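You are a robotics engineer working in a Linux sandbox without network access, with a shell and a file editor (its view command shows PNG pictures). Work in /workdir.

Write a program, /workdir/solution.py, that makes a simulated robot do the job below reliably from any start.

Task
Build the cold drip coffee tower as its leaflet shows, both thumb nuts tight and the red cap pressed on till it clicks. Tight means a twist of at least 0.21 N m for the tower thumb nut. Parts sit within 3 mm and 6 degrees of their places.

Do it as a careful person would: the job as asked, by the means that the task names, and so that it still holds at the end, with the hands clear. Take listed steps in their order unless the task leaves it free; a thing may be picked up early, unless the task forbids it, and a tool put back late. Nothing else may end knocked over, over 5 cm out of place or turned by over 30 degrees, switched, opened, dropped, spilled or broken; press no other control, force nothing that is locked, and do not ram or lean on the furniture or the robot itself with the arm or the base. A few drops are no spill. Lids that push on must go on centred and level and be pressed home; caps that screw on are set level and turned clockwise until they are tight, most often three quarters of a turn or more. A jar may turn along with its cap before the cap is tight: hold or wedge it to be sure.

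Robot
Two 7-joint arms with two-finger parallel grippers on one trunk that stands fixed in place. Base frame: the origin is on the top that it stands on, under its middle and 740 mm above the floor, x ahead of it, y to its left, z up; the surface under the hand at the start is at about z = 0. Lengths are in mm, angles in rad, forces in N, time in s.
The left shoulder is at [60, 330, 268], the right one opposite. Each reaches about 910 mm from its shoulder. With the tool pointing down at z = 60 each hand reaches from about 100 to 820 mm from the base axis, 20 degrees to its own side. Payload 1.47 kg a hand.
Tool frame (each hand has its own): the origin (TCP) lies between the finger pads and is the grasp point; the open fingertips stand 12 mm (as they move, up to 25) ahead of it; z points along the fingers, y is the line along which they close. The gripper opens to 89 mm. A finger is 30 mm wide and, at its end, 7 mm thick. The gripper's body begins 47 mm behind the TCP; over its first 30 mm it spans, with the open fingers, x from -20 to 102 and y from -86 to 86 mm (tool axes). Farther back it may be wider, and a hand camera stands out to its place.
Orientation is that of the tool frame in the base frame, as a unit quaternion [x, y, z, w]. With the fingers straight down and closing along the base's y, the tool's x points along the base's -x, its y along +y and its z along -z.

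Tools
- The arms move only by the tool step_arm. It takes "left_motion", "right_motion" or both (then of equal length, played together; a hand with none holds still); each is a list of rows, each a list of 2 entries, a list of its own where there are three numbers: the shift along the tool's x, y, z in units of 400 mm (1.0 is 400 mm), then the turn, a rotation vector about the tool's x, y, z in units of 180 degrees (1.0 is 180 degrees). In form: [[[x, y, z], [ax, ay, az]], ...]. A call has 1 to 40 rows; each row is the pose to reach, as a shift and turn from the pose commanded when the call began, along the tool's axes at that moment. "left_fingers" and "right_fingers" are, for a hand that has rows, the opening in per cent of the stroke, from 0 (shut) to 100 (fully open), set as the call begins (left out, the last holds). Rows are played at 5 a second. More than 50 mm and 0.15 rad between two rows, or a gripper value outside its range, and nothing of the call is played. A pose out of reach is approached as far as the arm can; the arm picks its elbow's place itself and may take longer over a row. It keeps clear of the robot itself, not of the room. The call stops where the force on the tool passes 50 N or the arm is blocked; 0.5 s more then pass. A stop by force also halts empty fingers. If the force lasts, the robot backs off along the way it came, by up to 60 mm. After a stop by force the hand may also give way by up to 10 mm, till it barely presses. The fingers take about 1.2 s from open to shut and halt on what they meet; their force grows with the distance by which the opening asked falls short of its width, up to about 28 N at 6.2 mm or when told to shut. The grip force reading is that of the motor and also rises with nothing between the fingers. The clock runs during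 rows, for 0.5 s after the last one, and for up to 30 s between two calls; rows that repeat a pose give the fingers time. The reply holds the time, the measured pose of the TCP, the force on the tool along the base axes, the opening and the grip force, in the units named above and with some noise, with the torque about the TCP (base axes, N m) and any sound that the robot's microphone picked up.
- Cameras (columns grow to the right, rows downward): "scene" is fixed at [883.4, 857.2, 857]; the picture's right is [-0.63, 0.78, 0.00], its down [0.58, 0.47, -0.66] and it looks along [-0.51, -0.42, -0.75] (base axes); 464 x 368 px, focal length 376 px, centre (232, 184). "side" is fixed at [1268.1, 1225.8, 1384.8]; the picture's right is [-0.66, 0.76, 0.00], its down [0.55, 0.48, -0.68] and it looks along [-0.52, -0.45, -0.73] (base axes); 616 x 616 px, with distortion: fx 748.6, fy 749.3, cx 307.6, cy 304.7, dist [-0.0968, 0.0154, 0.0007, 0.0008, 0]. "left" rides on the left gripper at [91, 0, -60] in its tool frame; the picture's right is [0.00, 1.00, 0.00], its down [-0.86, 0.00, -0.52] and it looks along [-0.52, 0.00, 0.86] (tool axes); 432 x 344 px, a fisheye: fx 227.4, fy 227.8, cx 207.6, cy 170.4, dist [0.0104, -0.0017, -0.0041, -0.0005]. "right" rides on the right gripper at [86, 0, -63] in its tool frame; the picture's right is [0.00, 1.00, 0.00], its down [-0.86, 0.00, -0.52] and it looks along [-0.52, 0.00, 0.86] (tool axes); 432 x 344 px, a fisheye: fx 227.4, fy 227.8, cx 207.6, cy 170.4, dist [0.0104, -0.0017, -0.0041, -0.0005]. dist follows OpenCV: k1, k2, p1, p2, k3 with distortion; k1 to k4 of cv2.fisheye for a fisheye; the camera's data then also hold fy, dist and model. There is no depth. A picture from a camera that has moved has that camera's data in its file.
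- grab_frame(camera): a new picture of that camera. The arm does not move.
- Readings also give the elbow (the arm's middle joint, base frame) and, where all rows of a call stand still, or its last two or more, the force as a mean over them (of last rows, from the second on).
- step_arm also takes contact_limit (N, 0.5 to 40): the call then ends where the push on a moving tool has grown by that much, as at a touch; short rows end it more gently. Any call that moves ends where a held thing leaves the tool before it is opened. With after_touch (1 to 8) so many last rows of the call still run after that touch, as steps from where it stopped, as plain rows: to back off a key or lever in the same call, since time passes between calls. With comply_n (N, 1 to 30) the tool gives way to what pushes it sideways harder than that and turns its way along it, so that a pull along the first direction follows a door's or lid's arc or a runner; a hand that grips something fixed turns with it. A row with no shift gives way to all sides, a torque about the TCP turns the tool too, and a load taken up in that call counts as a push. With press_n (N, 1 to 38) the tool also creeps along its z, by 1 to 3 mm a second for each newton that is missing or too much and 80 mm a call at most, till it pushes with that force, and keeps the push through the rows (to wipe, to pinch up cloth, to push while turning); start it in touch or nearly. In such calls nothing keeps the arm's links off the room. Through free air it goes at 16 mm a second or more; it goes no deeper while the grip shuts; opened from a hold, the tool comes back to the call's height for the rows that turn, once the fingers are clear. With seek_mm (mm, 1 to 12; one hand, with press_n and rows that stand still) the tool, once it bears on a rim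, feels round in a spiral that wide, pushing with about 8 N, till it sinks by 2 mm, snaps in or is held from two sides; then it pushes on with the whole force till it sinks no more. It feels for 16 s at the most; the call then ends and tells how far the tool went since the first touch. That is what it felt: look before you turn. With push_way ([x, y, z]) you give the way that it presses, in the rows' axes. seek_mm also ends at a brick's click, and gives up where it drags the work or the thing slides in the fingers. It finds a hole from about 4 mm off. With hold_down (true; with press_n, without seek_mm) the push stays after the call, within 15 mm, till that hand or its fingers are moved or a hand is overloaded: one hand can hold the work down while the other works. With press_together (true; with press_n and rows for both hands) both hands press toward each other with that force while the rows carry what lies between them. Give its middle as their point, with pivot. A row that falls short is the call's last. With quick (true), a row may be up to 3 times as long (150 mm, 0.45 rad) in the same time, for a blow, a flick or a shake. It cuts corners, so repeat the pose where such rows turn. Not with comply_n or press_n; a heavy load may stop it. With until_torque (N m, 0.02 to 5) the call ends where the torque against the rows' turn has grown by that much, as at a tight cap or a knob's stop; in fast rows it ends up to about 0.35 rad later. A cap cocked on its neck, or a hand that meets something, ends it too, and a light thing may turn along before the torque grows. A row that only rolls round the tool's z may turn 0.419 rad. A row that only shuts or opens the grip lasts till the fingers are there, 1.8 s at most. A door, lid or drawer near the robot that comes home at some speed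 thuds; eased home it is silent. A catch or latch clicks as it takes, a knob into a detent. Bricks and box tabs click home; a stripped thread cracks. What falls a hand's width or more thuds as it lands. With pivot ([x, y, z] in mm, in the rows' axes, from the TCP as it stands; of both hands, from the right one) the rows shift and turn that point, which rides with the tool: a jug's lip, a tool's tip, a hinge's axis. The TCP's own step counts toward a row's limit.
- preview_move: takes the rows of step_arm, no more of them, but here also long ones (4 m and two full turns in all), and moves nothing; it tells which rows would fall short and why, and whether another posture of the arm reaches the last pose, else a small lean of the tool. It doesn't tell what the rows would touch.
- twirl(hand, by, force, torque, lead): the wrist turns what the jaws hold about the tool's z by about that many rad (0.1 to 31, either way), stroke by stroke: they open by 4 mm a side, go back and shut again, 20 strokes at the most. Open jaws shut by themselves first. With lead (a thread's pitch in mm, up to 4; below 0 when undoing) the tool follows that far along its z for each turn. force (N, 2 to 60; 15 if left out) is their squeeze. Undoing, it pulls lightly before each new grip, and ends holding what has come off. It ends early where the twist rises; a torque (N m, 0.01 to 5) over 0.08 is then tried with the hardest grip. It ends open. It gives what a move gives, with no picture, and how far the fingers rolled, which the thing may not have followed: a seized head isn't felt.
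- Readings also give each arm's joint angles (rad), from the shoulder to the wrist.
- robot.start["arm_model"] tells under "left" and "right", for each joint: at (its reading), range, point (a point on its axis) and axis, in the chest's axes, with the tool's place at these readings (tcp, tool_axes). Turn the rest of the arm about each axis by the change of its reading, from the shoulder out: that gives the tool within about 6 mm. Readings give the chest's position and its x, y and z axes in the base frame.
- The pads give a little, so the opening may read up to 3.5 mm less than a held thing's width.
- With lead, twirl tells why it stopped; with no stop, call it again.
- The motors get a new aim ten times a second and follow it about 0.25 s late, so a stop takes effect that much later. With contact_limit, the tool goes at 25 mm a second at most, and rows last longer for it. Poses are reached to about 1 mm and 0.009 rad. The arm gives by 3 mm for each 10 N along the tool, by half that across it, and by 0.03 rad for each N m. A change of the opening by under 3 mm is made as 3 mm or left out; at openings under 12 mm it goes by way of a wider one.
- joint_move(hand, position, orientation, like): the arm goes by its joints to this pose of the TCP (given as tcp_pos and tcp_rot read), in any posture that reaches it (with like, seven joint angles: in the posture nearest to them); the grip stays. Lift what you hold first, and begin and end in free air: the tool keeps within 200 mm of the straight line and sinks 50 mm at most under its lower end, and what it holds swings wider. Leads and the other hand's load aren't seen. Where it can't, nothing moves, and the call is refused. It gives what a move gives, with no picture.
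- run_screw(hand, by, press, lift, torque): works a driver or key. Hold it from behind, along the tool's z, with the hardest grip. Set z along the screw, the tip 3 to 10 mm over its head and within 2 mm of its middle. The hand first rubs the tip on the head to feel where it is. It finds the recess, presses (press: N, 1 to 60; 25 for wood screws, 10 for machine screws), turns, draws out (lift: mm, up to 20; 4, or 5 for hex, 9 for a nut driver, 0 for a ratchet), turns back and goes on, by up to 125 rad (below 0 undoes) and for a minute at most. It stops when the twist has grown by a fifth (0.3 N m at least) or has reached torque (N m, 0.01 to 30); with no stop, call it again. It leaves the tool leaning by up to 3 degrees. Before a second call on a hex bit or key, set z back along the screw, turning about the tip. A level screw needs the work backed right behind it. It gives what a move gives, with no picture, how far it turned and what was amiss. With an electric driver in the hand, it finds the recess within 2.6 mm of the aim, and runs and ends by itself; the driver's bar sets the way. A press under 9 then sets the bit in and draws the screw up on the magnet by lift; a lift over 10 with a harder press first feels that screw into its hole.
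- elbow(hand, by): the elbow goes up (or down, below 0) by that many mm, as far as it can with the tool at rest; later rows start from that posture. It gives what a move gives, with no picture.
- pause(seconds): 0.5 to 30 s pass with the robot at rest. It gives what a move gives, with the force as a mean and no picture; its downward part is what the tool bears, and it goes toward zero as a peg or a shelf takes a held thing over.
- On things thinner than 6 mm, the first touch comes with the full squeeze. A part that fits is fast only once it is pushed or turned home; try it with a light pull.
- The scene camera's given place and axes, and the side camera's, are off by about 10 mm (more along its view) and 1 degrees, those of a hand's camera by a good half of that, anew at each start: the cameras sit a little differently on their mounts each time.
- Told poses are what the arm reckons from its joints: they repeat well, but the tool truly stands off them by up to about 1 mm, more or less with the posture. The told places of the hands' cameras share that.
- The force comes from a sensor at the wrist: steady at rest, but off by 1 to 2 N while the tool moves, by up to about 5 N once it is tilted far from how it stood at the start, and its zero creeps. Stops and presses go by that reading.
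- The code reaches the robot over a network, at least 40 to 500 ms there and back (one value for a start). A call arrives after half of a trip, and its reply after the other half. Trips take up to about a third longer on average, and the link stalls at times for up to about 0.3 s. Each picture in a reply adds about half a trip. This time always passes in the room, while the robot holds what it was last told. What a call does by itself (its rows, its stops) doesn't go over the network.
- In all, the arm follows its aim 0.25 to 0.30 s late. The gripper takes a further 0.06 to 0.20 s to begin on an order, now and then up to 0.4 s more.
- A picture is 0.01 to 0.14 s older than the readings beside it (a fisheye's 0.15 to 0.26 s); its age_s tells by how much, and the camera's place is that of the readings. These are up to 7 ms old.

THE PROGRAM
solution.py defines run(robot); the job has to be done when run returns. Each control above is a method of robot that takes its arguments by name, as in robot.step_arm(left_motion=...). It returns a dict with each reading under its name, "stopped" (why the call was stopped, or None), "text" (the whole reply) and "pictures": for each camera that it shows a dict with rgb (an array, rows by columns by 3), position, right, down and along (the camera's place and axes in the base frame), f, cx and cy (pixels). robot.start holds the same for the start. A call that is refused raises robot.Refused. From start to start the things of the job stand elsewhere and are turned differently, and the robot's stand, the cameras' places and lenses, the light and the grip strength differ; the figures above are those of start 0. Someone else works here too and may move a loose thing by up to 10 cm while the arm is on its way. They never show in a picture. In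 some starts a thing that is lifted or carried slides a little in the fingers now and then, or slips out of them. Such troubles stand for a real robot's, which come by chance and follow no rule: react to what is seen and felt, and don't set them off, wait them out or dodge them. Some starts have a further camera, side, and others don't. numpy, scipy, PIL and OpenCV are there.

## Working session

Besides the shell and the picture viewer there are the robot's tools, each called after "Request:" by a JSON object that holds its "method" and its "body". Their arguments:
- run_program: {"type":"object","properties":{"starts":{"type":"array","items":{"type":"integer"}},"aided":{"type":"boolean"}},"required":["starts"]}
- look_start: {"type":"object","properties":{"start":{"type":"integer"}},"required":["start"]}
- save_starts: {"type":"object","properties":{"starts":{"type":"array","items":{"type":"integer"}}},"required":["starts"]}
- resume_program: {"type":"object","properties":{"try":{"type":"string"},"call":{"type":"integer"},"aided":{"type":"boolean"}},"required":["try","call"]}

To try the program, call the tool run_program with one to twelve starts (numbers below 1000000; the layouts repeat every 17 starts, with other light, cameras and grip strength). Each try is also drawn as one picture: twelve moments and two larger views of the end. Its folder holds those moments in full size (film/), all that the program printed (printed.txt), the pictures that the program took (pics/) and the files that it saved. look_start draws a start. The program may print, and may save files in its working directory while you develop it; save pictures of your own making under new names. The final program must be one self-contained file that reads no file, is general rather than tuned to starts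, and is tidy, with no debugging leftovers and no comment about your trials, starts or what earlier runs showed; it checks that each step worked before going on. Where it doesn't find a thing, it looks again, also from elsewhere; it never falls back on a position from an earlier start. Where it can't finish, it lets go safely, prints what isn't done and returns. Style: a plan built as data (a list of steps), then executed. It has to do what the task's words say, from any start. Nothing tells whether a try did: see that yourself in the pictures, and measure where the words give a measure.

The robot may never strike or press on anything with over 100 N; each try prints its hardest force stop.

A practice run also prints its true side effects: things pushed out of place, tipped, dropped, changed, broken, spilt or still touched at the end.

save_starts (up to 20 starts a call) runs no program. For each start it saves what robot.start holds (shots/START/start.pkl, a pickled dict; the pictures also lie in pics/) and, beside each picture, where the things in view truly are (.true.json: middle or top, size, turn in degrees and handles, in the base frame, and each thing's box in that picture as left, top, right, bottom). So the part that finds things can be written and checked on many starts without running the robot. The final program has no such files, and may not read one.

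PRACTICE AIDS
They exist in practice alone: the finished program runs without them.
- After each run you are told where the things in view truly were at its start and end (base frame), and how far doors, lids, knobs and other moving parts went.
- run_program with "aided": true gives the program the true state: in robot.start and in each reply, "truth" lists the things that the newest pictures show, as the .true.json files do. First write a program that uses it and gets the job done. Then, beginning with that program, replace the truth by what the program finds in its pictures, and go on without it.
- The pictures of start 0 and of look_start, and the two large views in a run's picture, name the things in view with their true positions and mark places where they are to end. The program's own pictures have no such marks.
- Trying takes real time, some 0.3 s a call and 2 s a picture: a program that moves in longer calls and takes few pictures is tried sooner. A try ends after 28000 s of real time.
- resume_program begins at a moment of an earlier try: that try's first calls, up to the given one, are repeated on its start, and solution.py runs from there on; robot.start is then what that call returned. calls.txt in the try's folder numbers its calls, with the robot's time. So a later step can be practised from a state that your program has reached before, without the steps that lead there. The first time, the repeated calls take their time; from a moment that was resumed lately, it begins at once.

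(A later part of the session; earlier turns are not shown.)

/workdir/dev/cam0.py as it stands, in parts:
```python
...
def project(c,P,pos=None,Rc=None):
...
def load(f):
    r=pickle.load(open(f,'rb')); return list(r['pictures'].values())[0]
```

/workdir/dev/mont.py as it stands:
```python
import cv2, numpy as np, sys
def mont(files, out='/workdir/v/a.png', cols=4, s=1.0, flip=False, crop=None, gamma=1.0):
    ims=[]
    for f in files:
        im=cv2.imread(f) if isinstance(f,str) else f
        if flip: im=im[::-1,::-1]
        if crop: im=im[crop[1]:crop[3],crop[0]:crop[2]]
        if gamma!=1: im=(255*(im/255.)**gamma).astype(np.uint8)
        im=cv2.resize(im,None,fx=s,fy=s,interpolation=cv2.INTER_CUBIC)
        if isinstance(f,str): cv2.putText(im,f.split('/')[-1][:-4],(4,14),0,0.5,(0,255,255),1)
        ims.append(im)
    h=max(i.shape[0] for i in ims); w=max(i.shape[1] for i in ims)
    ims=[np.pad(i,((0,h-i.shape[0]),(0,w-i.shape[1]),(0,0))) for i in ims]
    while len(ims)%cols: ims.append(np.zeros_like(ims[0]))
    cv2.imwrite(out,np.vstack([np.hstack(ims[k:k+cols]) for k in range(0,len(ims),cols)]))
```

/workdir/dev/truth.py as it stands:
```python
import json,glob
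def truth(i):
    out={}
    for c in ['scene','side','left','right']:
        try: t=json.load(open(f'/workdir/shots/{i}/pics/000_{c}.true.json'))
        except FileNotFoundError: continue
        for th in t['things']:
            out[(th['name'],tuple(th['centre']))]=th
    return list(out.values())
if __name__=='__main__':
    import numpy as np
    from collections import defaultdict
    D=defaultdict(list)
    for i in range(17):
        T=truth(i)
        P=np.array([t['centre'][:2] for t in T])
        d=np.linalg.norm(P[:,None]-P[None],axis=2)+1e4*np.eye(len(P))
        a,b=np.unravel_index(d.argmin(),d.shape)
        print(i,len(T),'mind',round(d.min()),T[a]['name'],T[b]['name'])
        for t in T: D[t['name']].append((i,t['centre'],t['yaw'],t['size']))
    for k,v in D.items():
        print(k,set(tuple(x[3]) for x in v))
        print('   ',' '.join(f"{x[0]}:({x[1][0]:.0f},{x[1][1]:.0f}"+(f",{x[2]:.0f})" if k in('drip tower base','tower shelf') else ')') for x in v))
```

View /workdir/v/a.png

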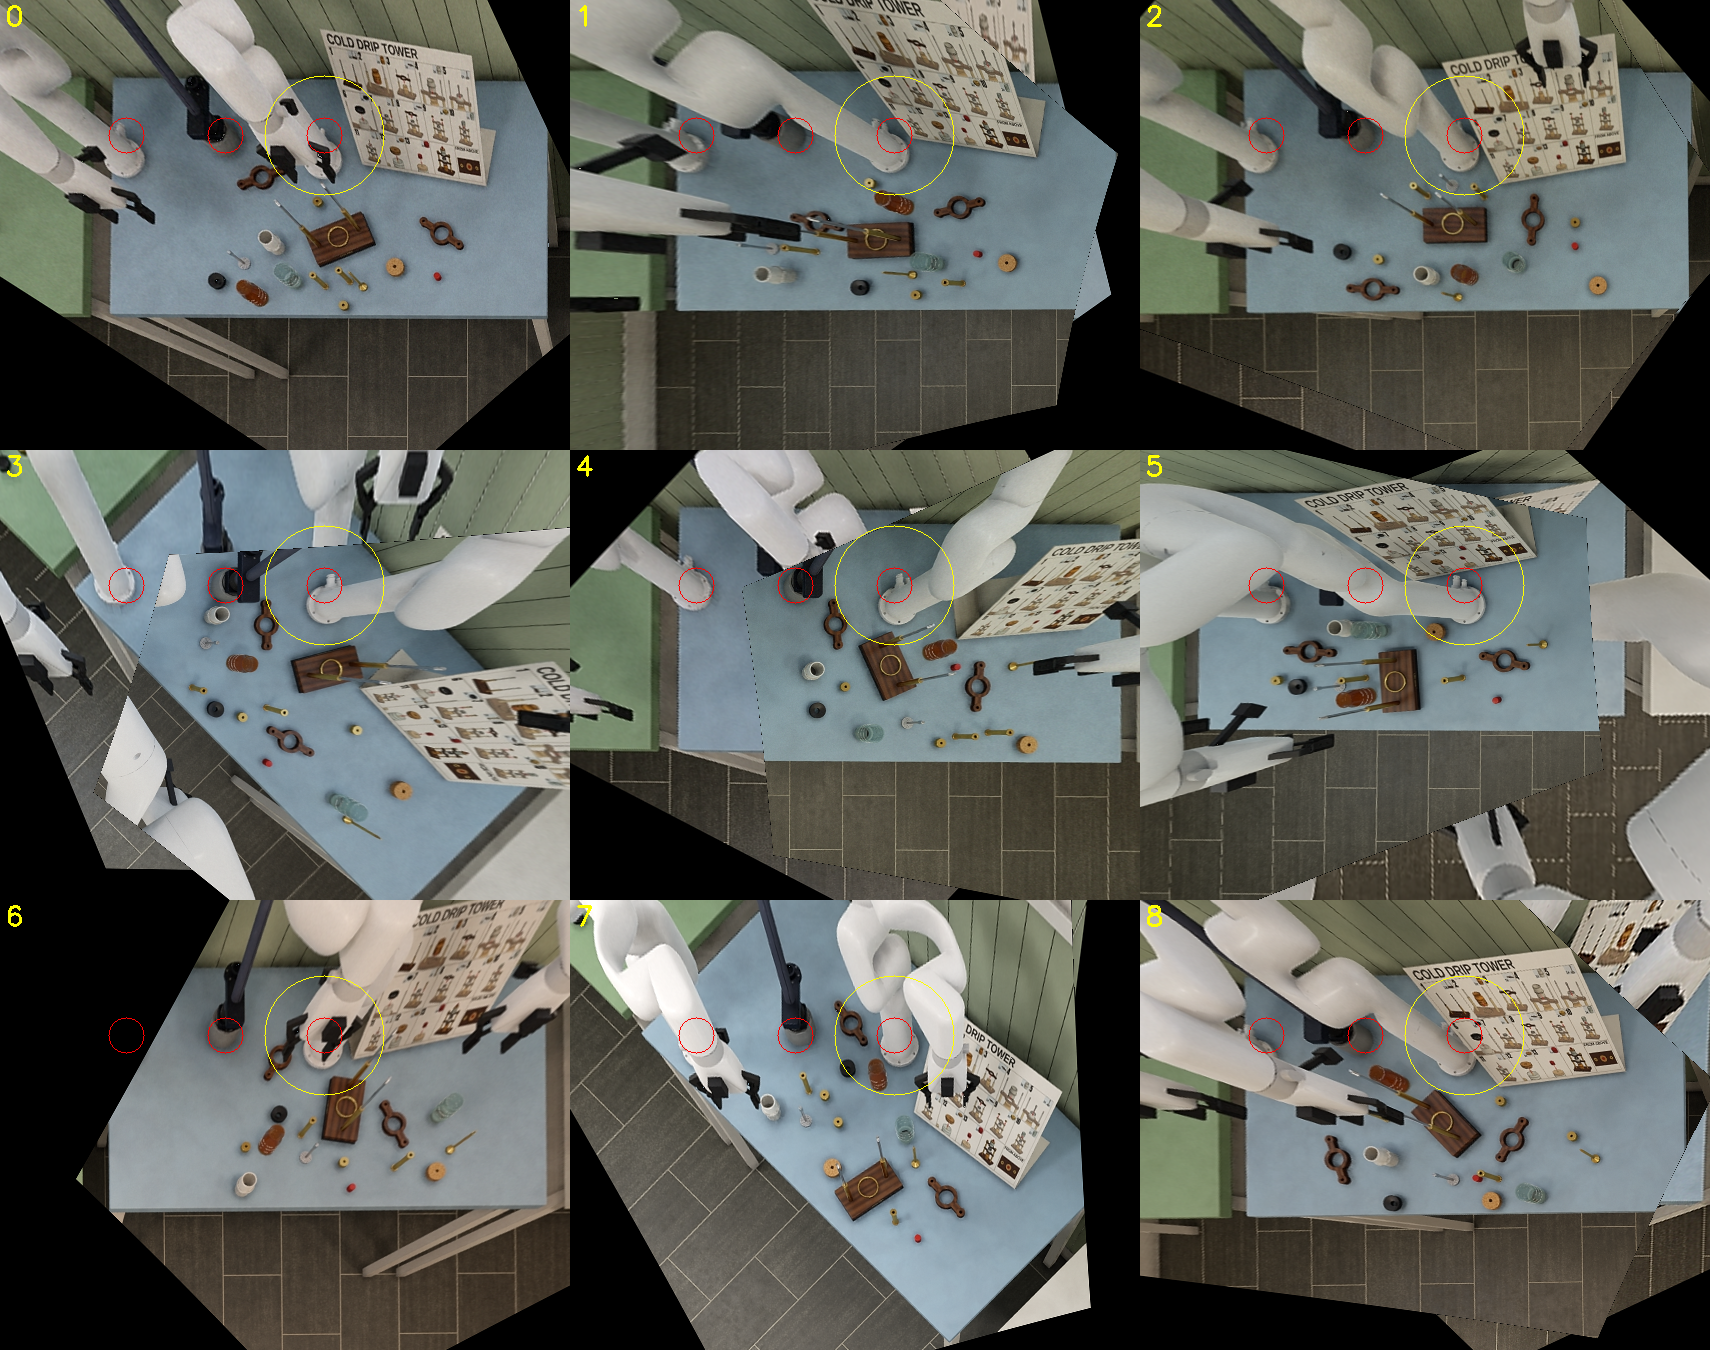

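View /workdir/v/b.png

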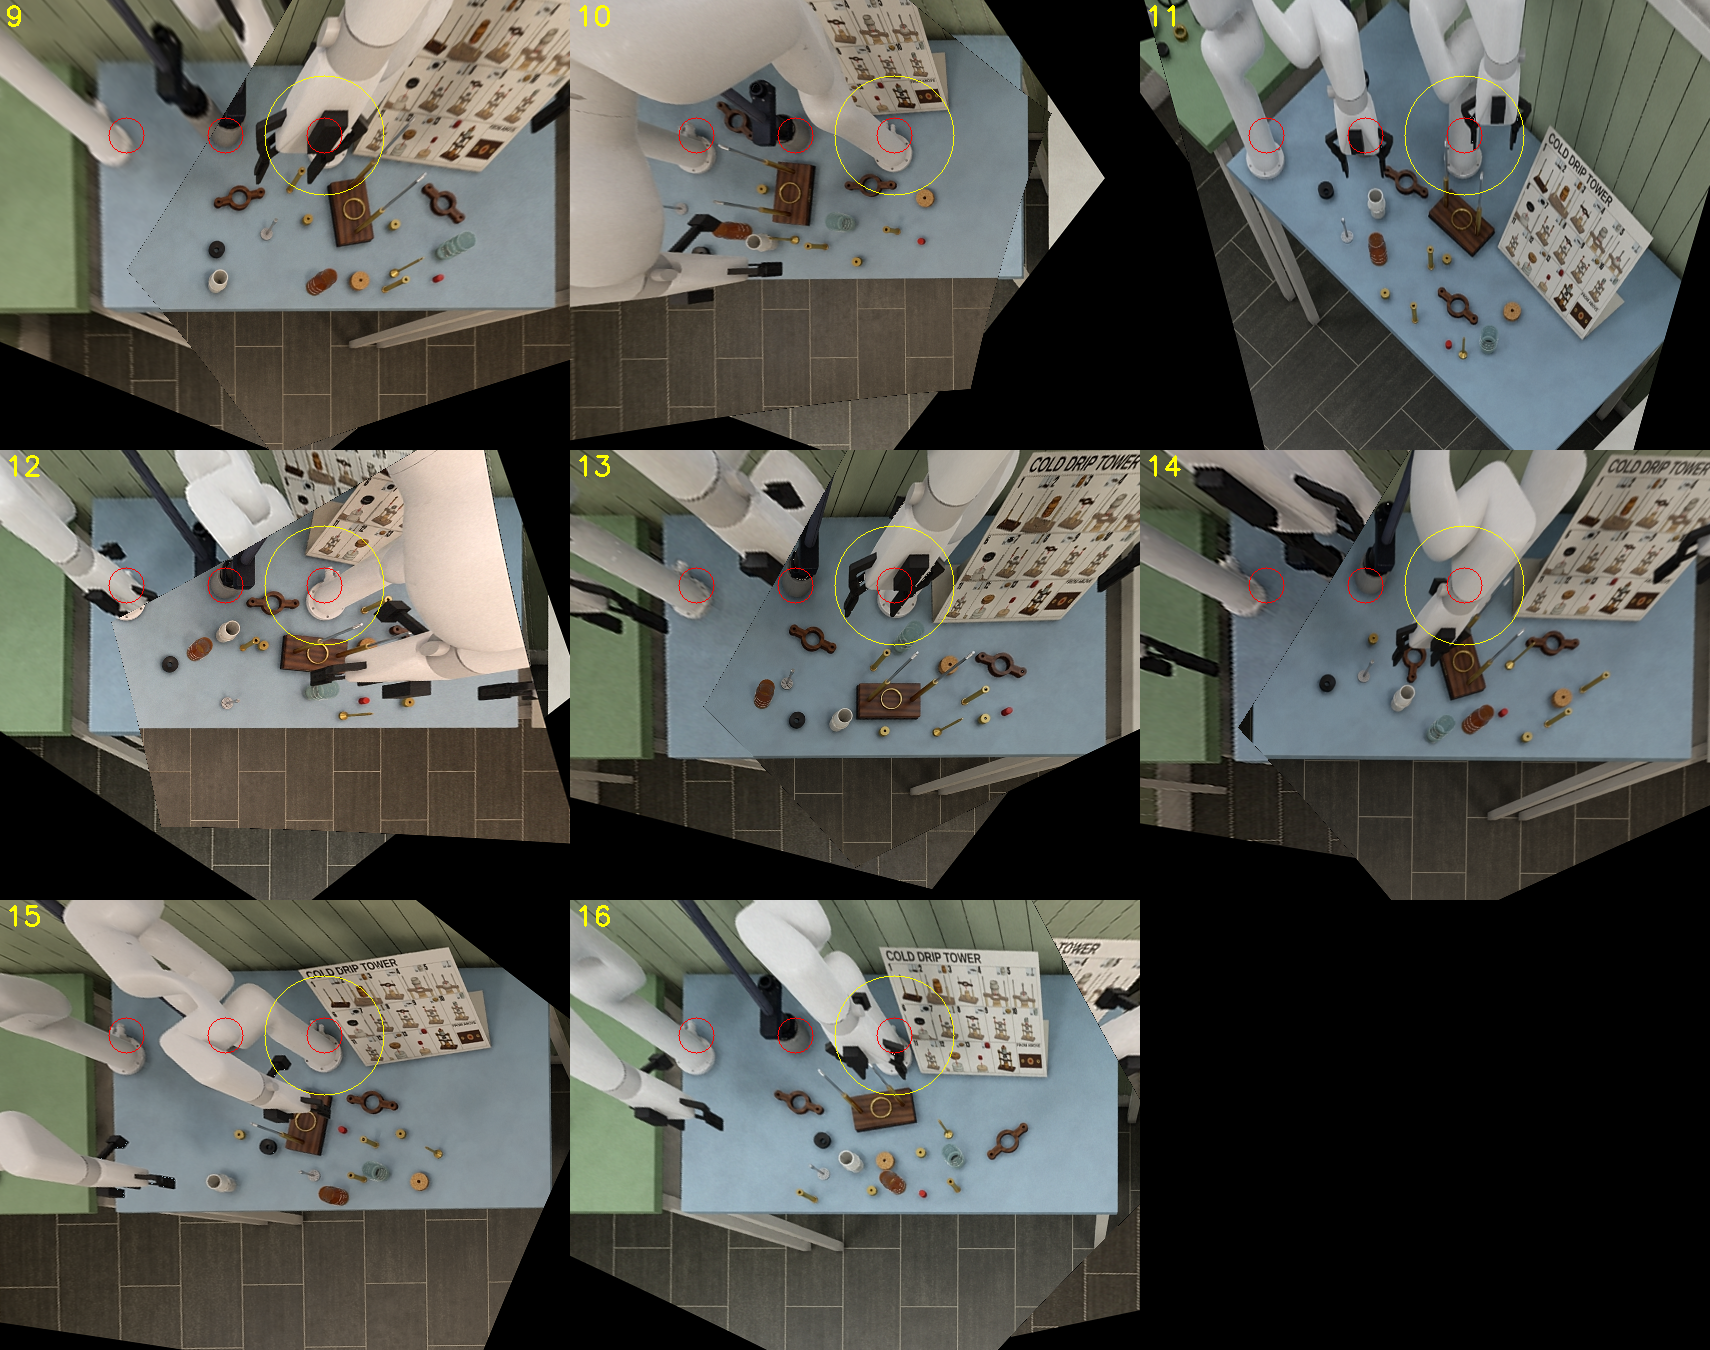

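```bash
mkdir -p /workdir/dev/src; cd /workdir; cat > dev/src/00_head.py <<'E'
"""Builds the cold drip coffee tower of the leaflet with a two-armed robot.

Lengths are in mm, angles in rad, forces in N; places are in the base frame unless said otherwise.
"""
import heapq
from dataclasses import dataclass, field, replace

import cv2
import numpy as np
from scipy.spatial.transform import Rotation

HANDS = ("left", "right")
UP = np.array([0.0, 0.0, 1.0])


class Trouble(Exception):
    """A step did not go as planned."""


# ---------------------------------------------------------------- geometry

def unit(v):
    return v / np.maximum(np.linalg.norm(v, axis=-1, keepdims=True), 1e-12)


def wrap(angle, period=2 * np.pi):
    return (angle + period / 2) % period - period / 2


def heading(angle):
    return np.array([np.cos(angle), np.sin(angle), 0.0])


def turn(vector):
    return Rotation.from_rotvec(vector).as_matrix()


def turn_of(matrix):
    return Rotation.from_matrix(matrix).as_rotvec()


def spin(axis, angles):
    """Rotation matrices about one axis for an array of angles."""
    k = np.cross(np.eye(3), axis)
    angles = np.asarray(angles, float)[..., None, None]
    return np.eye(3) + np.sin(angles) * k + (1 - np.cos(angles)) * (k @ k)


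def angle_about(axis, a, b):
    """The angle that turns a into b about axis."""
    along = (a * axis).sum(-1) * (b * axis).sum(-1)
    return np.arctan2((np.cross(a, b) * axis).sum(-1), (a * b).sum(-1) - along)


@dataclass(frozen=True)
class Pose:
    p: np.ndarray
    R: np.ndarray = field(default_factory=lambda: np.eye(3))

    def __matmul__(self, other):
        return Pose(self.p + self.R @ other.p, self.R @ other.R)

    def __call__(self, points):
        return np.asarray(points) @ self.R.T + self.p

    def inv(self):
        return Pose(-self.R.T @ self.p, self.R.T)

    def shifted(self, by):
        return Pose(self.p + by, self.R)

    def raised(self, dz):
        return self.shifted(dz * UP)

    def toward(self, other, share):
        return Pose(self.p + share * (other.p - self.p), self.R @ turn(share * turn_of(self.R.T @ other.R)))

    @property
    def yaw(self):
        return np.arctan2(self.R[1, 0], self.R[0, 0])

    @property
    def tilt(self):
        return np.arccos(np.clip(self.R[2, 2], -1, 1))


def upright(x, y, z=0.0, yaw=0.0):
    return Pose(np.array([x, y, z], float), spin(UP, yaw))


def fingers_down(yaw, pitch=0.0):
    """Tool axes with the camera's side toward yaw, pitched about the closing line."""
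    return spin(UP, yaw) @ np.diag([1.0, -1.0, -1.0]) @ spin(np.array([0.0, 1.0, 0.0]), pitch)


E
cat > dev/src/10_kin.py <<'E'
# ---------------------------------------------------------------- the robot's shape

WIDEST = 88.8
SWIVELS = np.array([0, .1, -.1, .22, -.22, .36, -.36, .52, -.52, .72, -.72, .95, -.95, 1.2, -1.2, 1.5, -1.5])

# Balls (x, y, z, radius) that cover the links, from the shoulder, with all joints at zero.
LINK_BALLS = {
    0: [(0, 0, -55, 50), (0, 0, 0, 52)],
    1: [(0, 55, 0, 52), (0, 62, 55, 46), (0, 45, 110, 46), (0, 10, 150, 48), (0, 0, 190, 46)],
    2: [(8, 0, 235, 48), (30, 0, 270, 50), (52, 0, 293, 50)],
    3: [(52, -55, 293, 48), (88, -55, 265, 46), (120, -35, 220, 46), (130, -5, 175, 44), (130, 0, 130, 42)],
    4: [(130, 5, 85, 40), (130, 30, 45, 38), (130, 58, 0, 36), (130, 58, -49, 40)],
    5: [(130, 0, -49, 44), (165, 0, -62, 44), (200, 0, -75, 44), (206, 0, -115, 42)],
}


def fingertip(opening):
    """How far the fingertips stand ahead of the TCP at this opening."""
    return np.sqrt(55.0 ** 2 - (opening / 2 - 8.94) ** 2) - 30.04


def finger_balls(opening):
    tip, half = fingertip(opening), opening / 2
    knuckle = np.array([np.interp(opening, [0, 25, 62, 89], v) for v in ([47, 59, 74, 83], [-42, -45, -56, -68])])
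    root = np.array([half + 13, tip - 45])
    balls = [(x, half + 3.5, tip - dz, 3.5) for x in (-12.5, -4, 4, 12.5) for dz in (3.5, 9)]
    balls += [(x, half + 6.5, tip - dz, 6.5) for x in (-9.5, 0, 9.5) for dz in (17, 28, 39)]
    balls += [(0, *(root + share * (knuckle - root)), 10) for share in (0.2, 0.6, 1)]
    return np.array([(x, side * y, z, r) for x, y, z, r in balls for side in (-1, 1)])


PALM_BALLS = np.array(
    [(x, side * y, z, r) for side in (-1, 1) for x, y, z, r in
     [(-13, 44, -55, 8), (21, 44, -55, 8), (4, 28, -71, 25), (2, 22, -100, 32), (0, 12, -130, 39), (0, 12, -160, 40)]]
    + [(4, 0, -71, 25), (-45, 0, -92, 22), (-45, 0, -111, 22),
       (45, 0, -118, 9), (58, 0, -110, 9), (71, 0, -101, 9), (92, 0, -80, 27)], float)


def hand_balls(opening):
    return np.vstack([finger_balls(opening), PALM_BALLS])


class Chain:
    """Kinematics of one arm, with the three shoulder axes meeting in a point."""

    def __init__(self, model, chest):
        points, axes = np.array(model["point"]), unit(np.array(model["axis"]))
        tool = Pose(np.array(model["tcp"]), Rotation.from_matrix(np.array(model["tool_axes"]).T).as_matrix())
        for j in range(6, -1, -1):
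            back = spin(axes[j], -model["at"][j])
            undo = Pose(points[j] - back @ points[j], back)
            points[j + 1:], axes[j + 1:], tool = undo(points[j + 1:]), axes[j + 1:] @ back.T, undo @ tool
        self.points, self.axes, self.tool = chest(points), axes @ chest.R.T, chest @ tool
        self.low, self.high = np.array(model["range"]).T
        self.shoulder, self.elbow, self.wrist = self.points[[1, 3, 5]]
        self.links = {j: np.array(b, float) + [*self.shoulder, 0] for j, b in LINK_BALLS.items()}

    def frames(self, q):
        """Rotation and shift of every link and of the tool, for rows of joint angles."""
        R, t, out = np.eye(3)[None], np.zeros((1, 3)), []
        for j in range(7):
            step = spin(self.axes[j], q[:, j])
            t = t + (R @ (self.points[j] - step @ self.points[j])[..., None])[..., 0]
            R = R @ step
            out.append((R, t))
        return out + [(R @ self.tool.R, t + R @ self.tool.p)]

    def pose(self, q):
        R, t = self.frames(np.asarray(q, float)[None])[-1]
        return Pose(t[0], R[0])

    def balls(self, q, hand):
        """Balls of the links and balls of the hand (given in tool axes), for rows of joint angles."""
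        frames = self.frames(q)

        def carried(balls, R, t):
            centres = balls[:, :3] @ R.transpose(0, 2, 1) + t[:, None]
            return np.concatenate([centres, np.broadcast_to(balls[:, 3:], (*centres.shape[:2], 1))], 2)

        return np.concatenate([carried(b, *frames[j]) for j, b in self.links.items()], 1), carried(hand, *frames[-1])

    def solve(self, pose, swivels=SWIVELS):
        """Elbow-up postures for a tool pose and, for each, how far its wrist is swung out of the arm's plane."""
        a, rest = self.axes, self.tool.inv()
        whole = pose @ rest
        roll = whole.R @ a[6]
        inward = (self.shoulder - pose.p) * [1, 1, 0]
        inward -= UP * (inward @ roll) / roll[2] if abs(roll[2]) > 0.2 else 0
        q7 = wrap(angle_about(roll, inward, whole.R @ (self.wrist - self.points[6])) + swivels)
        undo = spin(a[6], -q7)
        R6 = whole.R @ undo
        reach = whole(self.points[6] + undo @ (self.wrist - self.points[6])) - self.shoulder
        span = np.linalg.norm(reach, axis=1)

        upper, fore = self.shoulder - self.elbow, self.wrist - self.elbow
        lu, lf = np.linalg.norm(upper), np.linalg.norm(fore)
        cosine = (lu ** 2 + lf ** 2 - span ** 2) / (2 * lu * lf)
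        folded = angle_about(a[3], fore, upper)
        q4 = np.arccos(np.clip(cosine, -1, 1)) * -np.sign(folded) + folded
        q4 = wrap(q4 - (self.low[3] + self.high[3]) / 2) + (self.low[3] + self.high[3]) / 2
        R4 = spin(a[3], q4)
        reach0, axis0 = unit(R4 @ fore - upper), R4 @ a[4]

        e1, hinge = unit(reach), R6 @ a[5]
        along, lean = (reach0 * axis0).sum(1), (hinge * e1).sum(1)
        e2 = unit(hinge - lean[:, None] * e1)
        across = -along * lean / np.sqrt(np.maximum(1 - lean ** 2, 1e-9))
        left_over = 1 - along ** 2 - across ** 2
        e3 = np.cross(e1, e2)
        e3 *= (-np.sign(along) * np.sign(np.cross(e1, e3) @ np.cross(e1, UP).T).diagonal())[:, None]
        axis = along[:, None] * e1 + across[:, None] * e2 + np.sqrt(np.maximum(left_over, 0))[:, None] * e3

        def triad(u, v):
            n = unit(np.cross(u, v))
            return np.stack([u, n, np.cross(u, n)], 2)

        R3 = triad(e1, axis) @ triad(reach0, axis0).transpose(0, 2, 1)
        R56 = (R3 @ R4).transpose(0, 2, 1) @ R6
        q5 = angle_about(a[4], a[5], R56 @ a[5])
        q6 = angle_about(a[5], a[6], (spin(a[4], -q5) @ R56) @ a[6])
        q6 = wrap(q6 - (self.low[5] + self.high[5]) / 2) + (self.low[5] + self.high[5]) / 2
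        postures, limb = [], R3 @ a[2]
        for side in (1, -1):
            q2 = side * np.arccos(np.clip(limb @ a[2], -1, 1))
            R2 = spin(a[1], q2)
            q1 = angle_about(a[0], R2 @ a[2], limb)
            q3 = angle_about(a[2], a[1], (spin(a[0], q1) @ R2).transpose(0, 2, 1) @ R3 @ a[1])
            postures.append(np.stack([q1, q2, q3, q4, q5, q6, q7], 1))
        q = np.vstack(postures)
        fine = np.tile((np.abs(cosine) < 1) & (left_over > 0), 2) & (self.slack(q) > 0)
        return q[fine], np.tile(swivels, 2)[fine]

    def slack(self, q):
        """The least distance of a joint from the ends of its range."""
        return np.minimum(q - self.low, self.high - q).min(-1)

    def follow(self, q, poses):
        """The postures that small least joint motions give along a run of tool poses."""
        q, out = np.array(q, float), []
        for pose in poses:
            for _ in range(3):
                frames = self.frames(q[None])
                R, t = frames[-1][0][0], frames[-1][1][0]
                axes = np.array([frames[j][0][0] @ self.axes[j] for j in range(7)])
                points = np.array([frames[j][0][0] @ self.points[j] + frames[j][1][0] for j in range(7)])
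                jacobian = np.vstack([np.cross(axes, t - points).T / 300, axes.T])
                miss = np.r_[(pose.p - t) / 300, turn_of(pose.R @ R.T)]
                q = q + jacobian.T @ np.linalg.solve(jacobian @ jacobian.T + 1e-4 * np.eye(6), miss)
            if np.linalg.norm(miss) > 0.003:
                return None
            out.append(q)
        return np.array(out)


E
cat > dev/S.py <<'E'
"""loads the source parts as one module"""
import glob,sys,types
src=''.join(open(f).read() for f in sorted(glob.glob('/workdir/dev/src/*.py')))
open('/workdir/dev/sol.py','w').write(src)
sys.path.insert(0,'/workdir/dev')
from sol import *
import sol, pickle
np.set_printoptions(precision=2, suppress=True, linewidth=200)
def start(i): return pickle.load(open(f'/workdir/shots/{i}/start.pkl','rb'))
def chains(s): 
    ch=Pose(np.array(s['chest position']),np.eye(3))
    return {h:Chain(s['arm_model'][h],ch) for h in HANDS}
E
python3 - <<'E'
import sys; sys.path.insert(0,'/workdir/dev')
from S import *
s=start(0); C=chains(s)
for h in HANDS:
    c=C[h]; print(c.points-c.shoulder, c.axes, c.tool.p-c.shoulder, c.tool.R)
log=pickle.load(open('/workdir/runs/005_start14/log.pkl','rb'))
C=chains(log[0][2])
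E=[]
for n,k,r in log:
    if 'left_tcp_pos' in r:
        for h in HANDS:
            p=C[h].pose(r[h+'_joint angles']); E.append(np.r_[p.p-r[h+'_tcp_pos'],1000*turn_of(p.R@Rotation.from_quat(r[h+'_tcp_rot']).as_matrix().T)])
E=np.array(E); print(E[::2].mean(0),E[::2].std(0),E[1::2].mean(0),E[1::2].std(0))
for h in HANDS:
    P=Pose(np.array([400,200*(1 if h=='left' else -1),100.]),fingers_down(1.0))
    q,sw=C[h].solve(P); print(np.c_[q,sw]); print(max(np.linalg.norm(C[h].pose(x).p-P.p) for x in q), max(np.abs(C[h].pose(x).R-P.R).max() for x in q))
E
```

```text
[[   0.      0.      0.  ]
 [   0.      0.      0.  ]
 [  -0.01    0.01  293.07]
 [  52.42   -0.01  293.01]
 [ -25.18   -0.01  635.52]
 [ -25.18   -0.01  635.52]
 [-101.19   -0.03  732.58]] [[ 0.  0. -1.]
 [-0.  1.  0.]
 [ 0. -0. -1.]
 [-0.  1. -0.]
 [ 0.  0. -1.]
 [-0.  1.  0.]
 [ 0.  0. -1.]] [-101.12   -0.04  882.38] [[-1.  0. -0.]
 [-0. -1. -0.]
 [-0. -0.  1.]]
[[  -0.      0.      0.  ]
 [   0.      0.      0.  ]
 [  -0.02    0.04  293.06]
 [  52.48   -0.01  292.99]
 [ -25.06   -0.01  635.44]
 [ -25.06   -0.01  635.44]
 [-101.07    0.    732.48]] [[ 0.  0.  1.]
 [-0.  1.  0.]
 [-0. -0.  1.]
 [ 0.  1.  0.]
 [ 0. -0.  1.]
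 [ 0.  1.  0.]
 [ 0.  0.  1.]] [-101.02   -0.02  882.28] [[-1. -0.  0.]
 [ 0. -1.  0.]
 [ 0.  0.  1.]]
[-0.04  0.01 -0.2  -0.08 -0.07  0.07] [0.32 0.35 0.34 1.16 1.23 1.22] [-0.04  0.04 -0.33 -0.38  0.3   0.21] [0.18 0.3  0.37 0.96 0.96 1.05]
[]Traceback (most recent call last):
  File "<stdin>", line 16, in <module>
ValueError: max() iterable argument is empty
```

```bash
cd /workdir; python3 - <<'E'
f='dev/src/10_kin.py'; s=open(f).read()
s=s.replace("""        folded = angle_about(a[3], fore, upper)
        q4 = np.arccos(np.clip(cosine, -1, 1)) * -np.sign(folded) + folded
        q4 = wrap(q4 - (self.low[3] + self.high[3]) / 2) + (self.low[3] + self.high[3]) / 2
""","""        q4 = (angle_about(a[3], fore, upper) - np.arccos(np.clip(cosine, -1, 1))) % (2 * np.pi)
""")
s=s.replace("""        e3 *= (-np.sign(along) * np.sign(np.cross(e1, e3) @ np.cross(e1, UP).T).diagonal())[:, None]
""","""        e3 *= -np.sign(along * e3[:, 2])[:, None]
""")
a=s.index("    3: [(52, -55"); b=s.index("}",a)
s=s[:a]+"""    3: [(52, -55, 293, 48), (17, -55, 321, 46), (-15, -35, 366, 46), (-25, -5, 411, 44), (-25, 0, 456, 42)],
    4: [(-25, 5, 501, 40), (-25, 30, 541, 38), (-25, 58, 586, 36), (-25, 58, 635, 40)],
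    5: [(-25, 0, 635, 44), (-60, 0, 648, 44), (-95, 0, 661, 44), (-101, 0, 701, 42)],
"""+s[b:]
open(f,'w').write(s)
E
cat > dev/ov.py <<'E'
import sys; sys.path.insert(0,'/workdir/dev')
from S import *
from cam0 import project
from mont import mont
def draw_balls(im,c,B,col,k=1):
    pos=np.array(c['position'])
    for b in B:
        v=b[:3]-pos; d=np.linalg.norm(v)
        if v@c['along']<50: continue
        e1=unit(np.cross(v,[0.1,0.2,1])); e2=unit(np.cross(v,e1)); t=np.linspace(0,6.283,24)
        uv=project(c,b[:3]+b[3]*(np.cos(t)[:,None]*e1+np.sin(t)[:,None]*e2))
        if np.abs(uv).max()<3000: cv2.polylines(im,[((uv+.5)*k*16).astype(np.int32)],True,col,1,cv2.LINE_AA,4)
if __name__=='__main__':
    ims=[]
    for i in map(int,sys.argv[1:]):
        s=start(i); C=chains(s); c=s['pictures']['side']; im=np.ascontiguousarray(c['rgb'][...,::-1])
        for h in HANDS:
            L,H=C[h].balls(np.array([s[h+'_joint angles']]),hand_balls(88.8))
            draw_balls(im,c,L[0],(0,0,255)); draw_balls(im,c,H[0],(0,255,0))
        draw_balls(im,c,np.array([(0,0,z,20) for z in range(0,900,100)],float),(255,0,0))
        ims.append(im[:420])
    mont(ims,cols=3)
E
python3 - <<'E'
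import sys,time; sys.path.insert(0,'/workdir/dev')
from S import *
s=start(0); C=chains(s)
for h in HANDS:
    P=Pose(np.array([400,200*(1 if h=='left' else -1),100.]),fingers_down(1.0,0.2))
    t=time.time(); q,sw=C[h].solve(P); print(time.time()-t); print(np.c_[q,sw][:7]); print(len(q),max(np.linalg.norm(C[h].pose(x).p-P.p) for x in q), max(np.abs(C[h].pose(x).R-P.R).max() for x in q))
E
python3 dev/ov.py 0 1 6 7 11 15
```

```text
0.0014948844909667969
[[ 2.51  0.31 -2.03  2.63  0.13  0.64  1.36  0.  ]
 [ 2.66  0.24 -2.19  2.63 -0.    0.63  1.46  0.1 ]
 [ 2.42  0.39 -1.92  2.62  0.27  0.66  1.26 -0.1 ]
 [ 2.98  0.18 -2.52  2.63 -0.16  0.64  1.58  0.22]
 [ 2.33  0.48 -1.83  2.61  0.43  0.69  1.14 -0.22]
 [-2.58  0.14  3.03  2.62 -0.35  0.67  1.72  0.36]
 [ 2.27  0.62 -1.76  2.59  0.62  0.76  1.   -0.36]]
24 0.10126352734605783 0.0001828412277820879
0.0013327598571777344
[[-2.15  0.28  2.43  2.74 -0.11  0.47 -0.62  0.  ]
 [-2.    0.32  2.25  2.73 -0.25  0.48 -0.52  0.1 ]
 [-2.34  0.24  2.64  2.74  0.03  0.46 -0.72 -0.1 ]
 [-1.86  0.39  2.09  2.72 -0.41  0.5  -0.4   0.22]
 [-2.65  0.22  2.97  2.74  0.19  0.47 -0.84 -0.22]
 [-1.74  0.48  1.95  2.71 -0.61  0.56 -0.26  0.36]
 [-1.62  0.63  1.83  2.68 -0.83  0.66 -0.1   0.52]]
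23 0.08668491858611181 0.00011387491606026923
```

View /workdir/v/a.png

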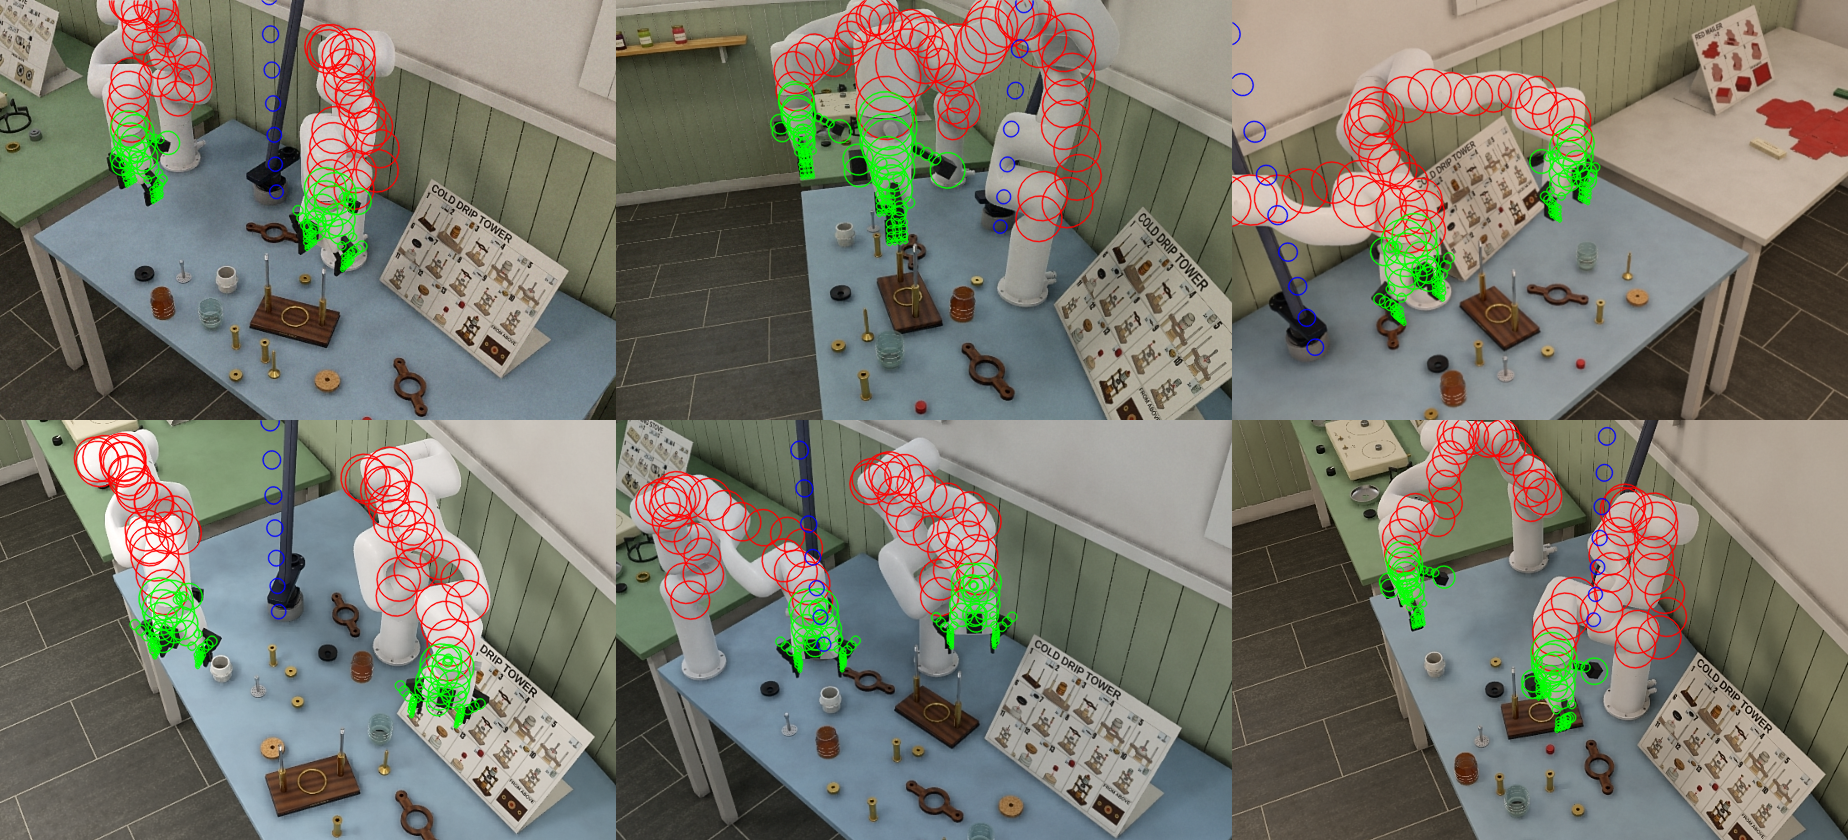

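```bash
cd /workdir; cat > dev/carve.py <<'E'
import sys; sys.path.insert(0,'/workdir/dev')
from S import *
from cam0 import project
from mont import mont
from truth import truth
views=[]
for i in range(17):
    s=start(i); C=chains(s)
    for cam in ('side','scene'):
        c=s['pictures'][cam]; im=cv2.GaussianBlur(c['rgb'].astype(np.float32),(0,0),1)
        T=truth(i)
        # table colour and picture shift from the red cap / spreader
        P=np.array([[t['centre'][0]+45,t['centre'][1]+45,0] for t in T]); uv=project(c,P).astype(int); ok=(uv>0).all(1)&(uv<[im.shape[1],im.shape[0]]).all(1)
        tab=np.median(im[uv[ok,1],uv[ok,0]],0); L=np.log((im+3)/(tab+3)); rg=L[...,0]-L[...,1]; bg=L[...,2]-L[...,1]; br=L.mean(2)
        cap=[t for t in T if 'cap' in t['name']][0]; u=project(c,np.array(cap['centre'])); m=np.argwhere(rg>1.15)[:,::-1]
        m=m[np.linalg.norm(m-u,axis=1)<22]; sh=(m.mean(0)-u) if len(m)>5 else np.zeros(2)
        white=(rg>0.12)&(rg<0.36)&(bg<-0.05)&(bg>-0.27)&(br>-0.45)
        views.append((s,C,c,white,sh))
mont([(v[3]*255).astype(np.uint8)[...,None].repeat(3,2) for v in views[:16:2]],out='/workdir/v/b.png',s=0.5)
c0=views[0][1]['left']
box={0:((-80,80),(-150,150),(-120,80)),1:((-90,90),(-170,170),(-80,260)),2:((-80,130),(-150,150),(170,370)),3:((-100,130),(-170,170),(220,520)),4:((-100,60),(-170,170),(420,720)),5:((-170,50),(-120,120),(560,760))}
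ims=[]
for j,b in box.items():
    ax=[np.arange(a,z,6.) for a,z in b]; G=np.stack(np.meshgrid(*ax,indexing='ij'),-1); n=np.zeros(G.shape[:3]); k=n.copy()
    for s,C,c,white,sh in views:
        for h in HANDS:
            R,t=C[h].frames(np.array([s[h+'_joint angles']]))[j]
            P=(G+C[h].shoulder)@R[0].T+t[0]; uv=np.round(project(c,P)+sh).astype(int)
            ok=(uv>=0).all(-1)&(uv[...,0]<white.shape[1])&(uv[...,1]<white.shape[0])&((P-c['position'])@c['along']>100)
            uv[~ok]=0; n+=ok; k+=ok&white[uv[...,1],uv[...,0]]
    f=k/np.maximum(n,1)
    for a,(u,v) in ((1,(0,2)),(0,(1,2))):
        m=f.max(a).T; im=cv2.applyColorMap((np.clip((m-0.6)/0.4,0,1)*255).astype(np.uint8),cv2.COLORMAP_JET); im=cv2.resize(im,None,fx=6,fy=6,interpolation=0)
        for bb in LINK_BALLS[j]: cv2.circle(im,(int(bb[u]-b[u][0]+3),int(bb[v]-b[v][0]+3)),bb[3],(255,255,255),1)
        for x in range(-200,200,50): cv2.putText(im,'|%d'%x,(x-b[u][0],im.shape[0]-3),0,0.35,(255,255,255))
        for z in range(-100,800,50): cv2.putText(im,'_%d'%z,(0,z-b[v][0]),0,0.35,(255,255,255))
        ims.append(im)
mont(ims,cols=6)
E
python3 - <<'E'
f='/workdir/dev/src/10_kin.py'; s=open(f).read()
a=s.index("LINK_BALLS = {"); b=s.index("}",a)
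s=s[:a]+"""LINK_BALLS = {
    0: [(0, 0, -55, 50), (0, 0, 0, 52)],
    1: [(0, -70, 0, 52), (0, -85, 55, 46), (0, -65, 110, 46), (0, -15, 150, 48), (0, 0, 190, 46)],
    2: [(8, 0, 235, 48), (30, 0, 270, 50), (52, 0, 293, 50)],
    3: [(52, 70, 293, 48), (17, 70, 321, 46), (-15, 45, 366, 46), (-25, 5, 411, 44), (-25, 0, 456, 42)],
    4: [(-25, -5, 501, 40), (-25, -35, 541, 38), (-25, -70, 586, 36), (-25, -70, 635, 40)],
    5: [(-25, 0, 635, 44), (-60, 0, 648, 44), (-95, 0, 661, 44), (-101, 0, 701, 42)],
"""+s[b:]
open(f,'w').write(s)
E
python3 dev/carve.py
```

```text
(no output)
```

View /workdir/v/a.png

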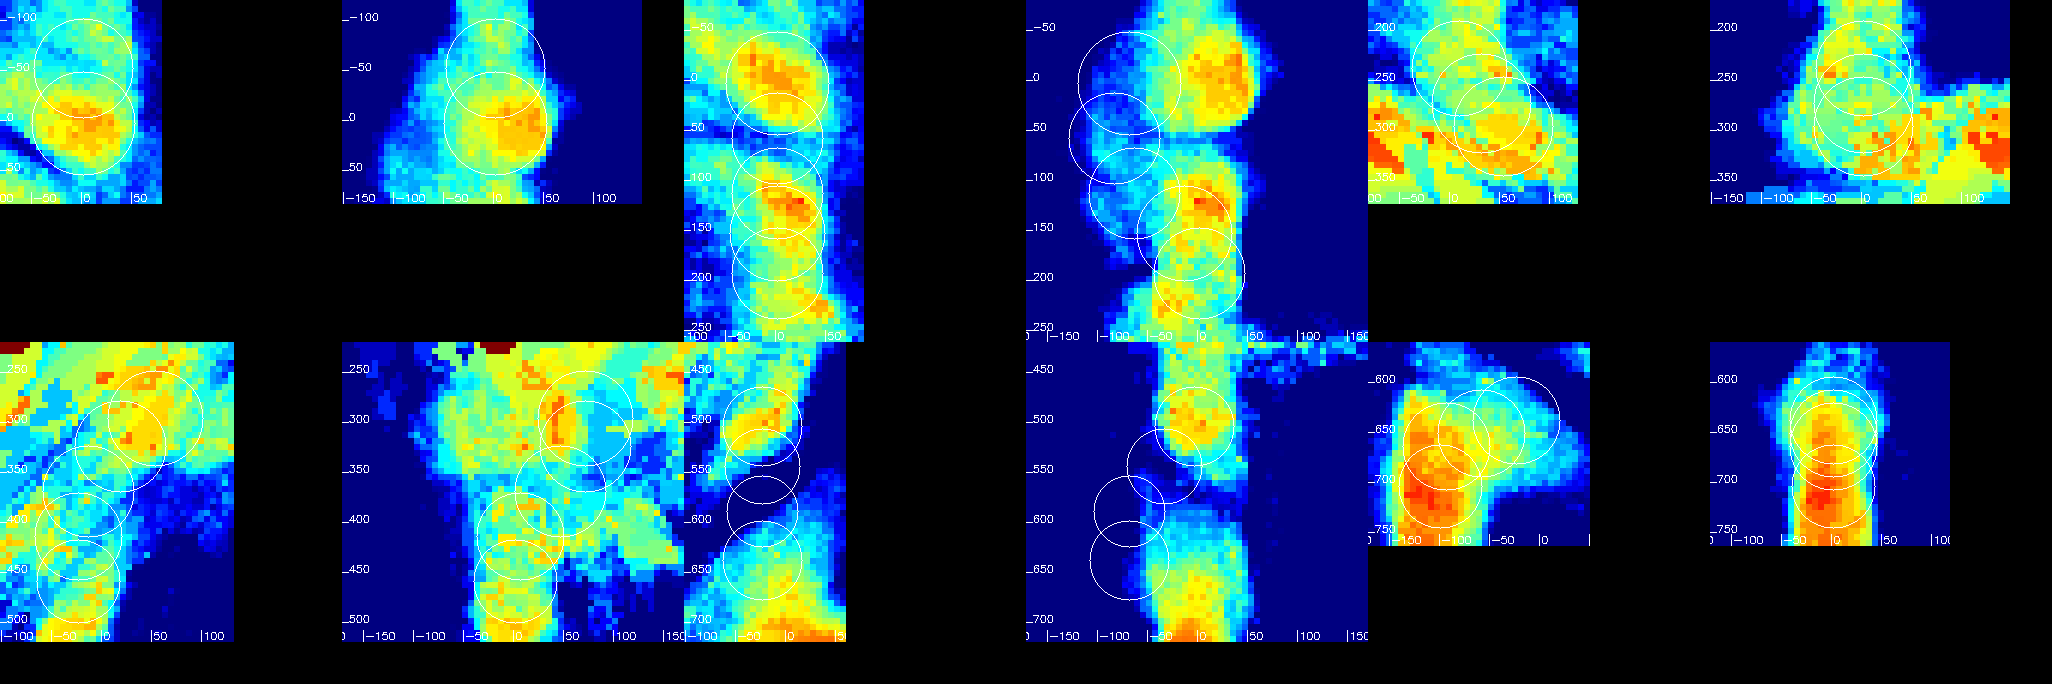

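```bash
cd /workdir; python3 - <<'E'
f='dev/carve.py'; s=open(f).read()
s=s.replace("for j,b in box.items():","for hh,(j,b) in [(hh,x) for hh in HANDS for x in box.items() if x[0]>0]:").replace("for h in HANDS:\n            R,t","for h in [hh]:\n            R,t")
s=s.replace("for a,(u,v) in ((1,(0,2)),(0,(1,2))):","for a,(u,v) in ((0,(1,2)),):").replace("cols=6","cols=5").replace("(m-0.6)/0.4","(m-0.45)/0.5")
open(f,'w').write(s)
E
python3 dev/carve.py
```

```text
(no output)
```

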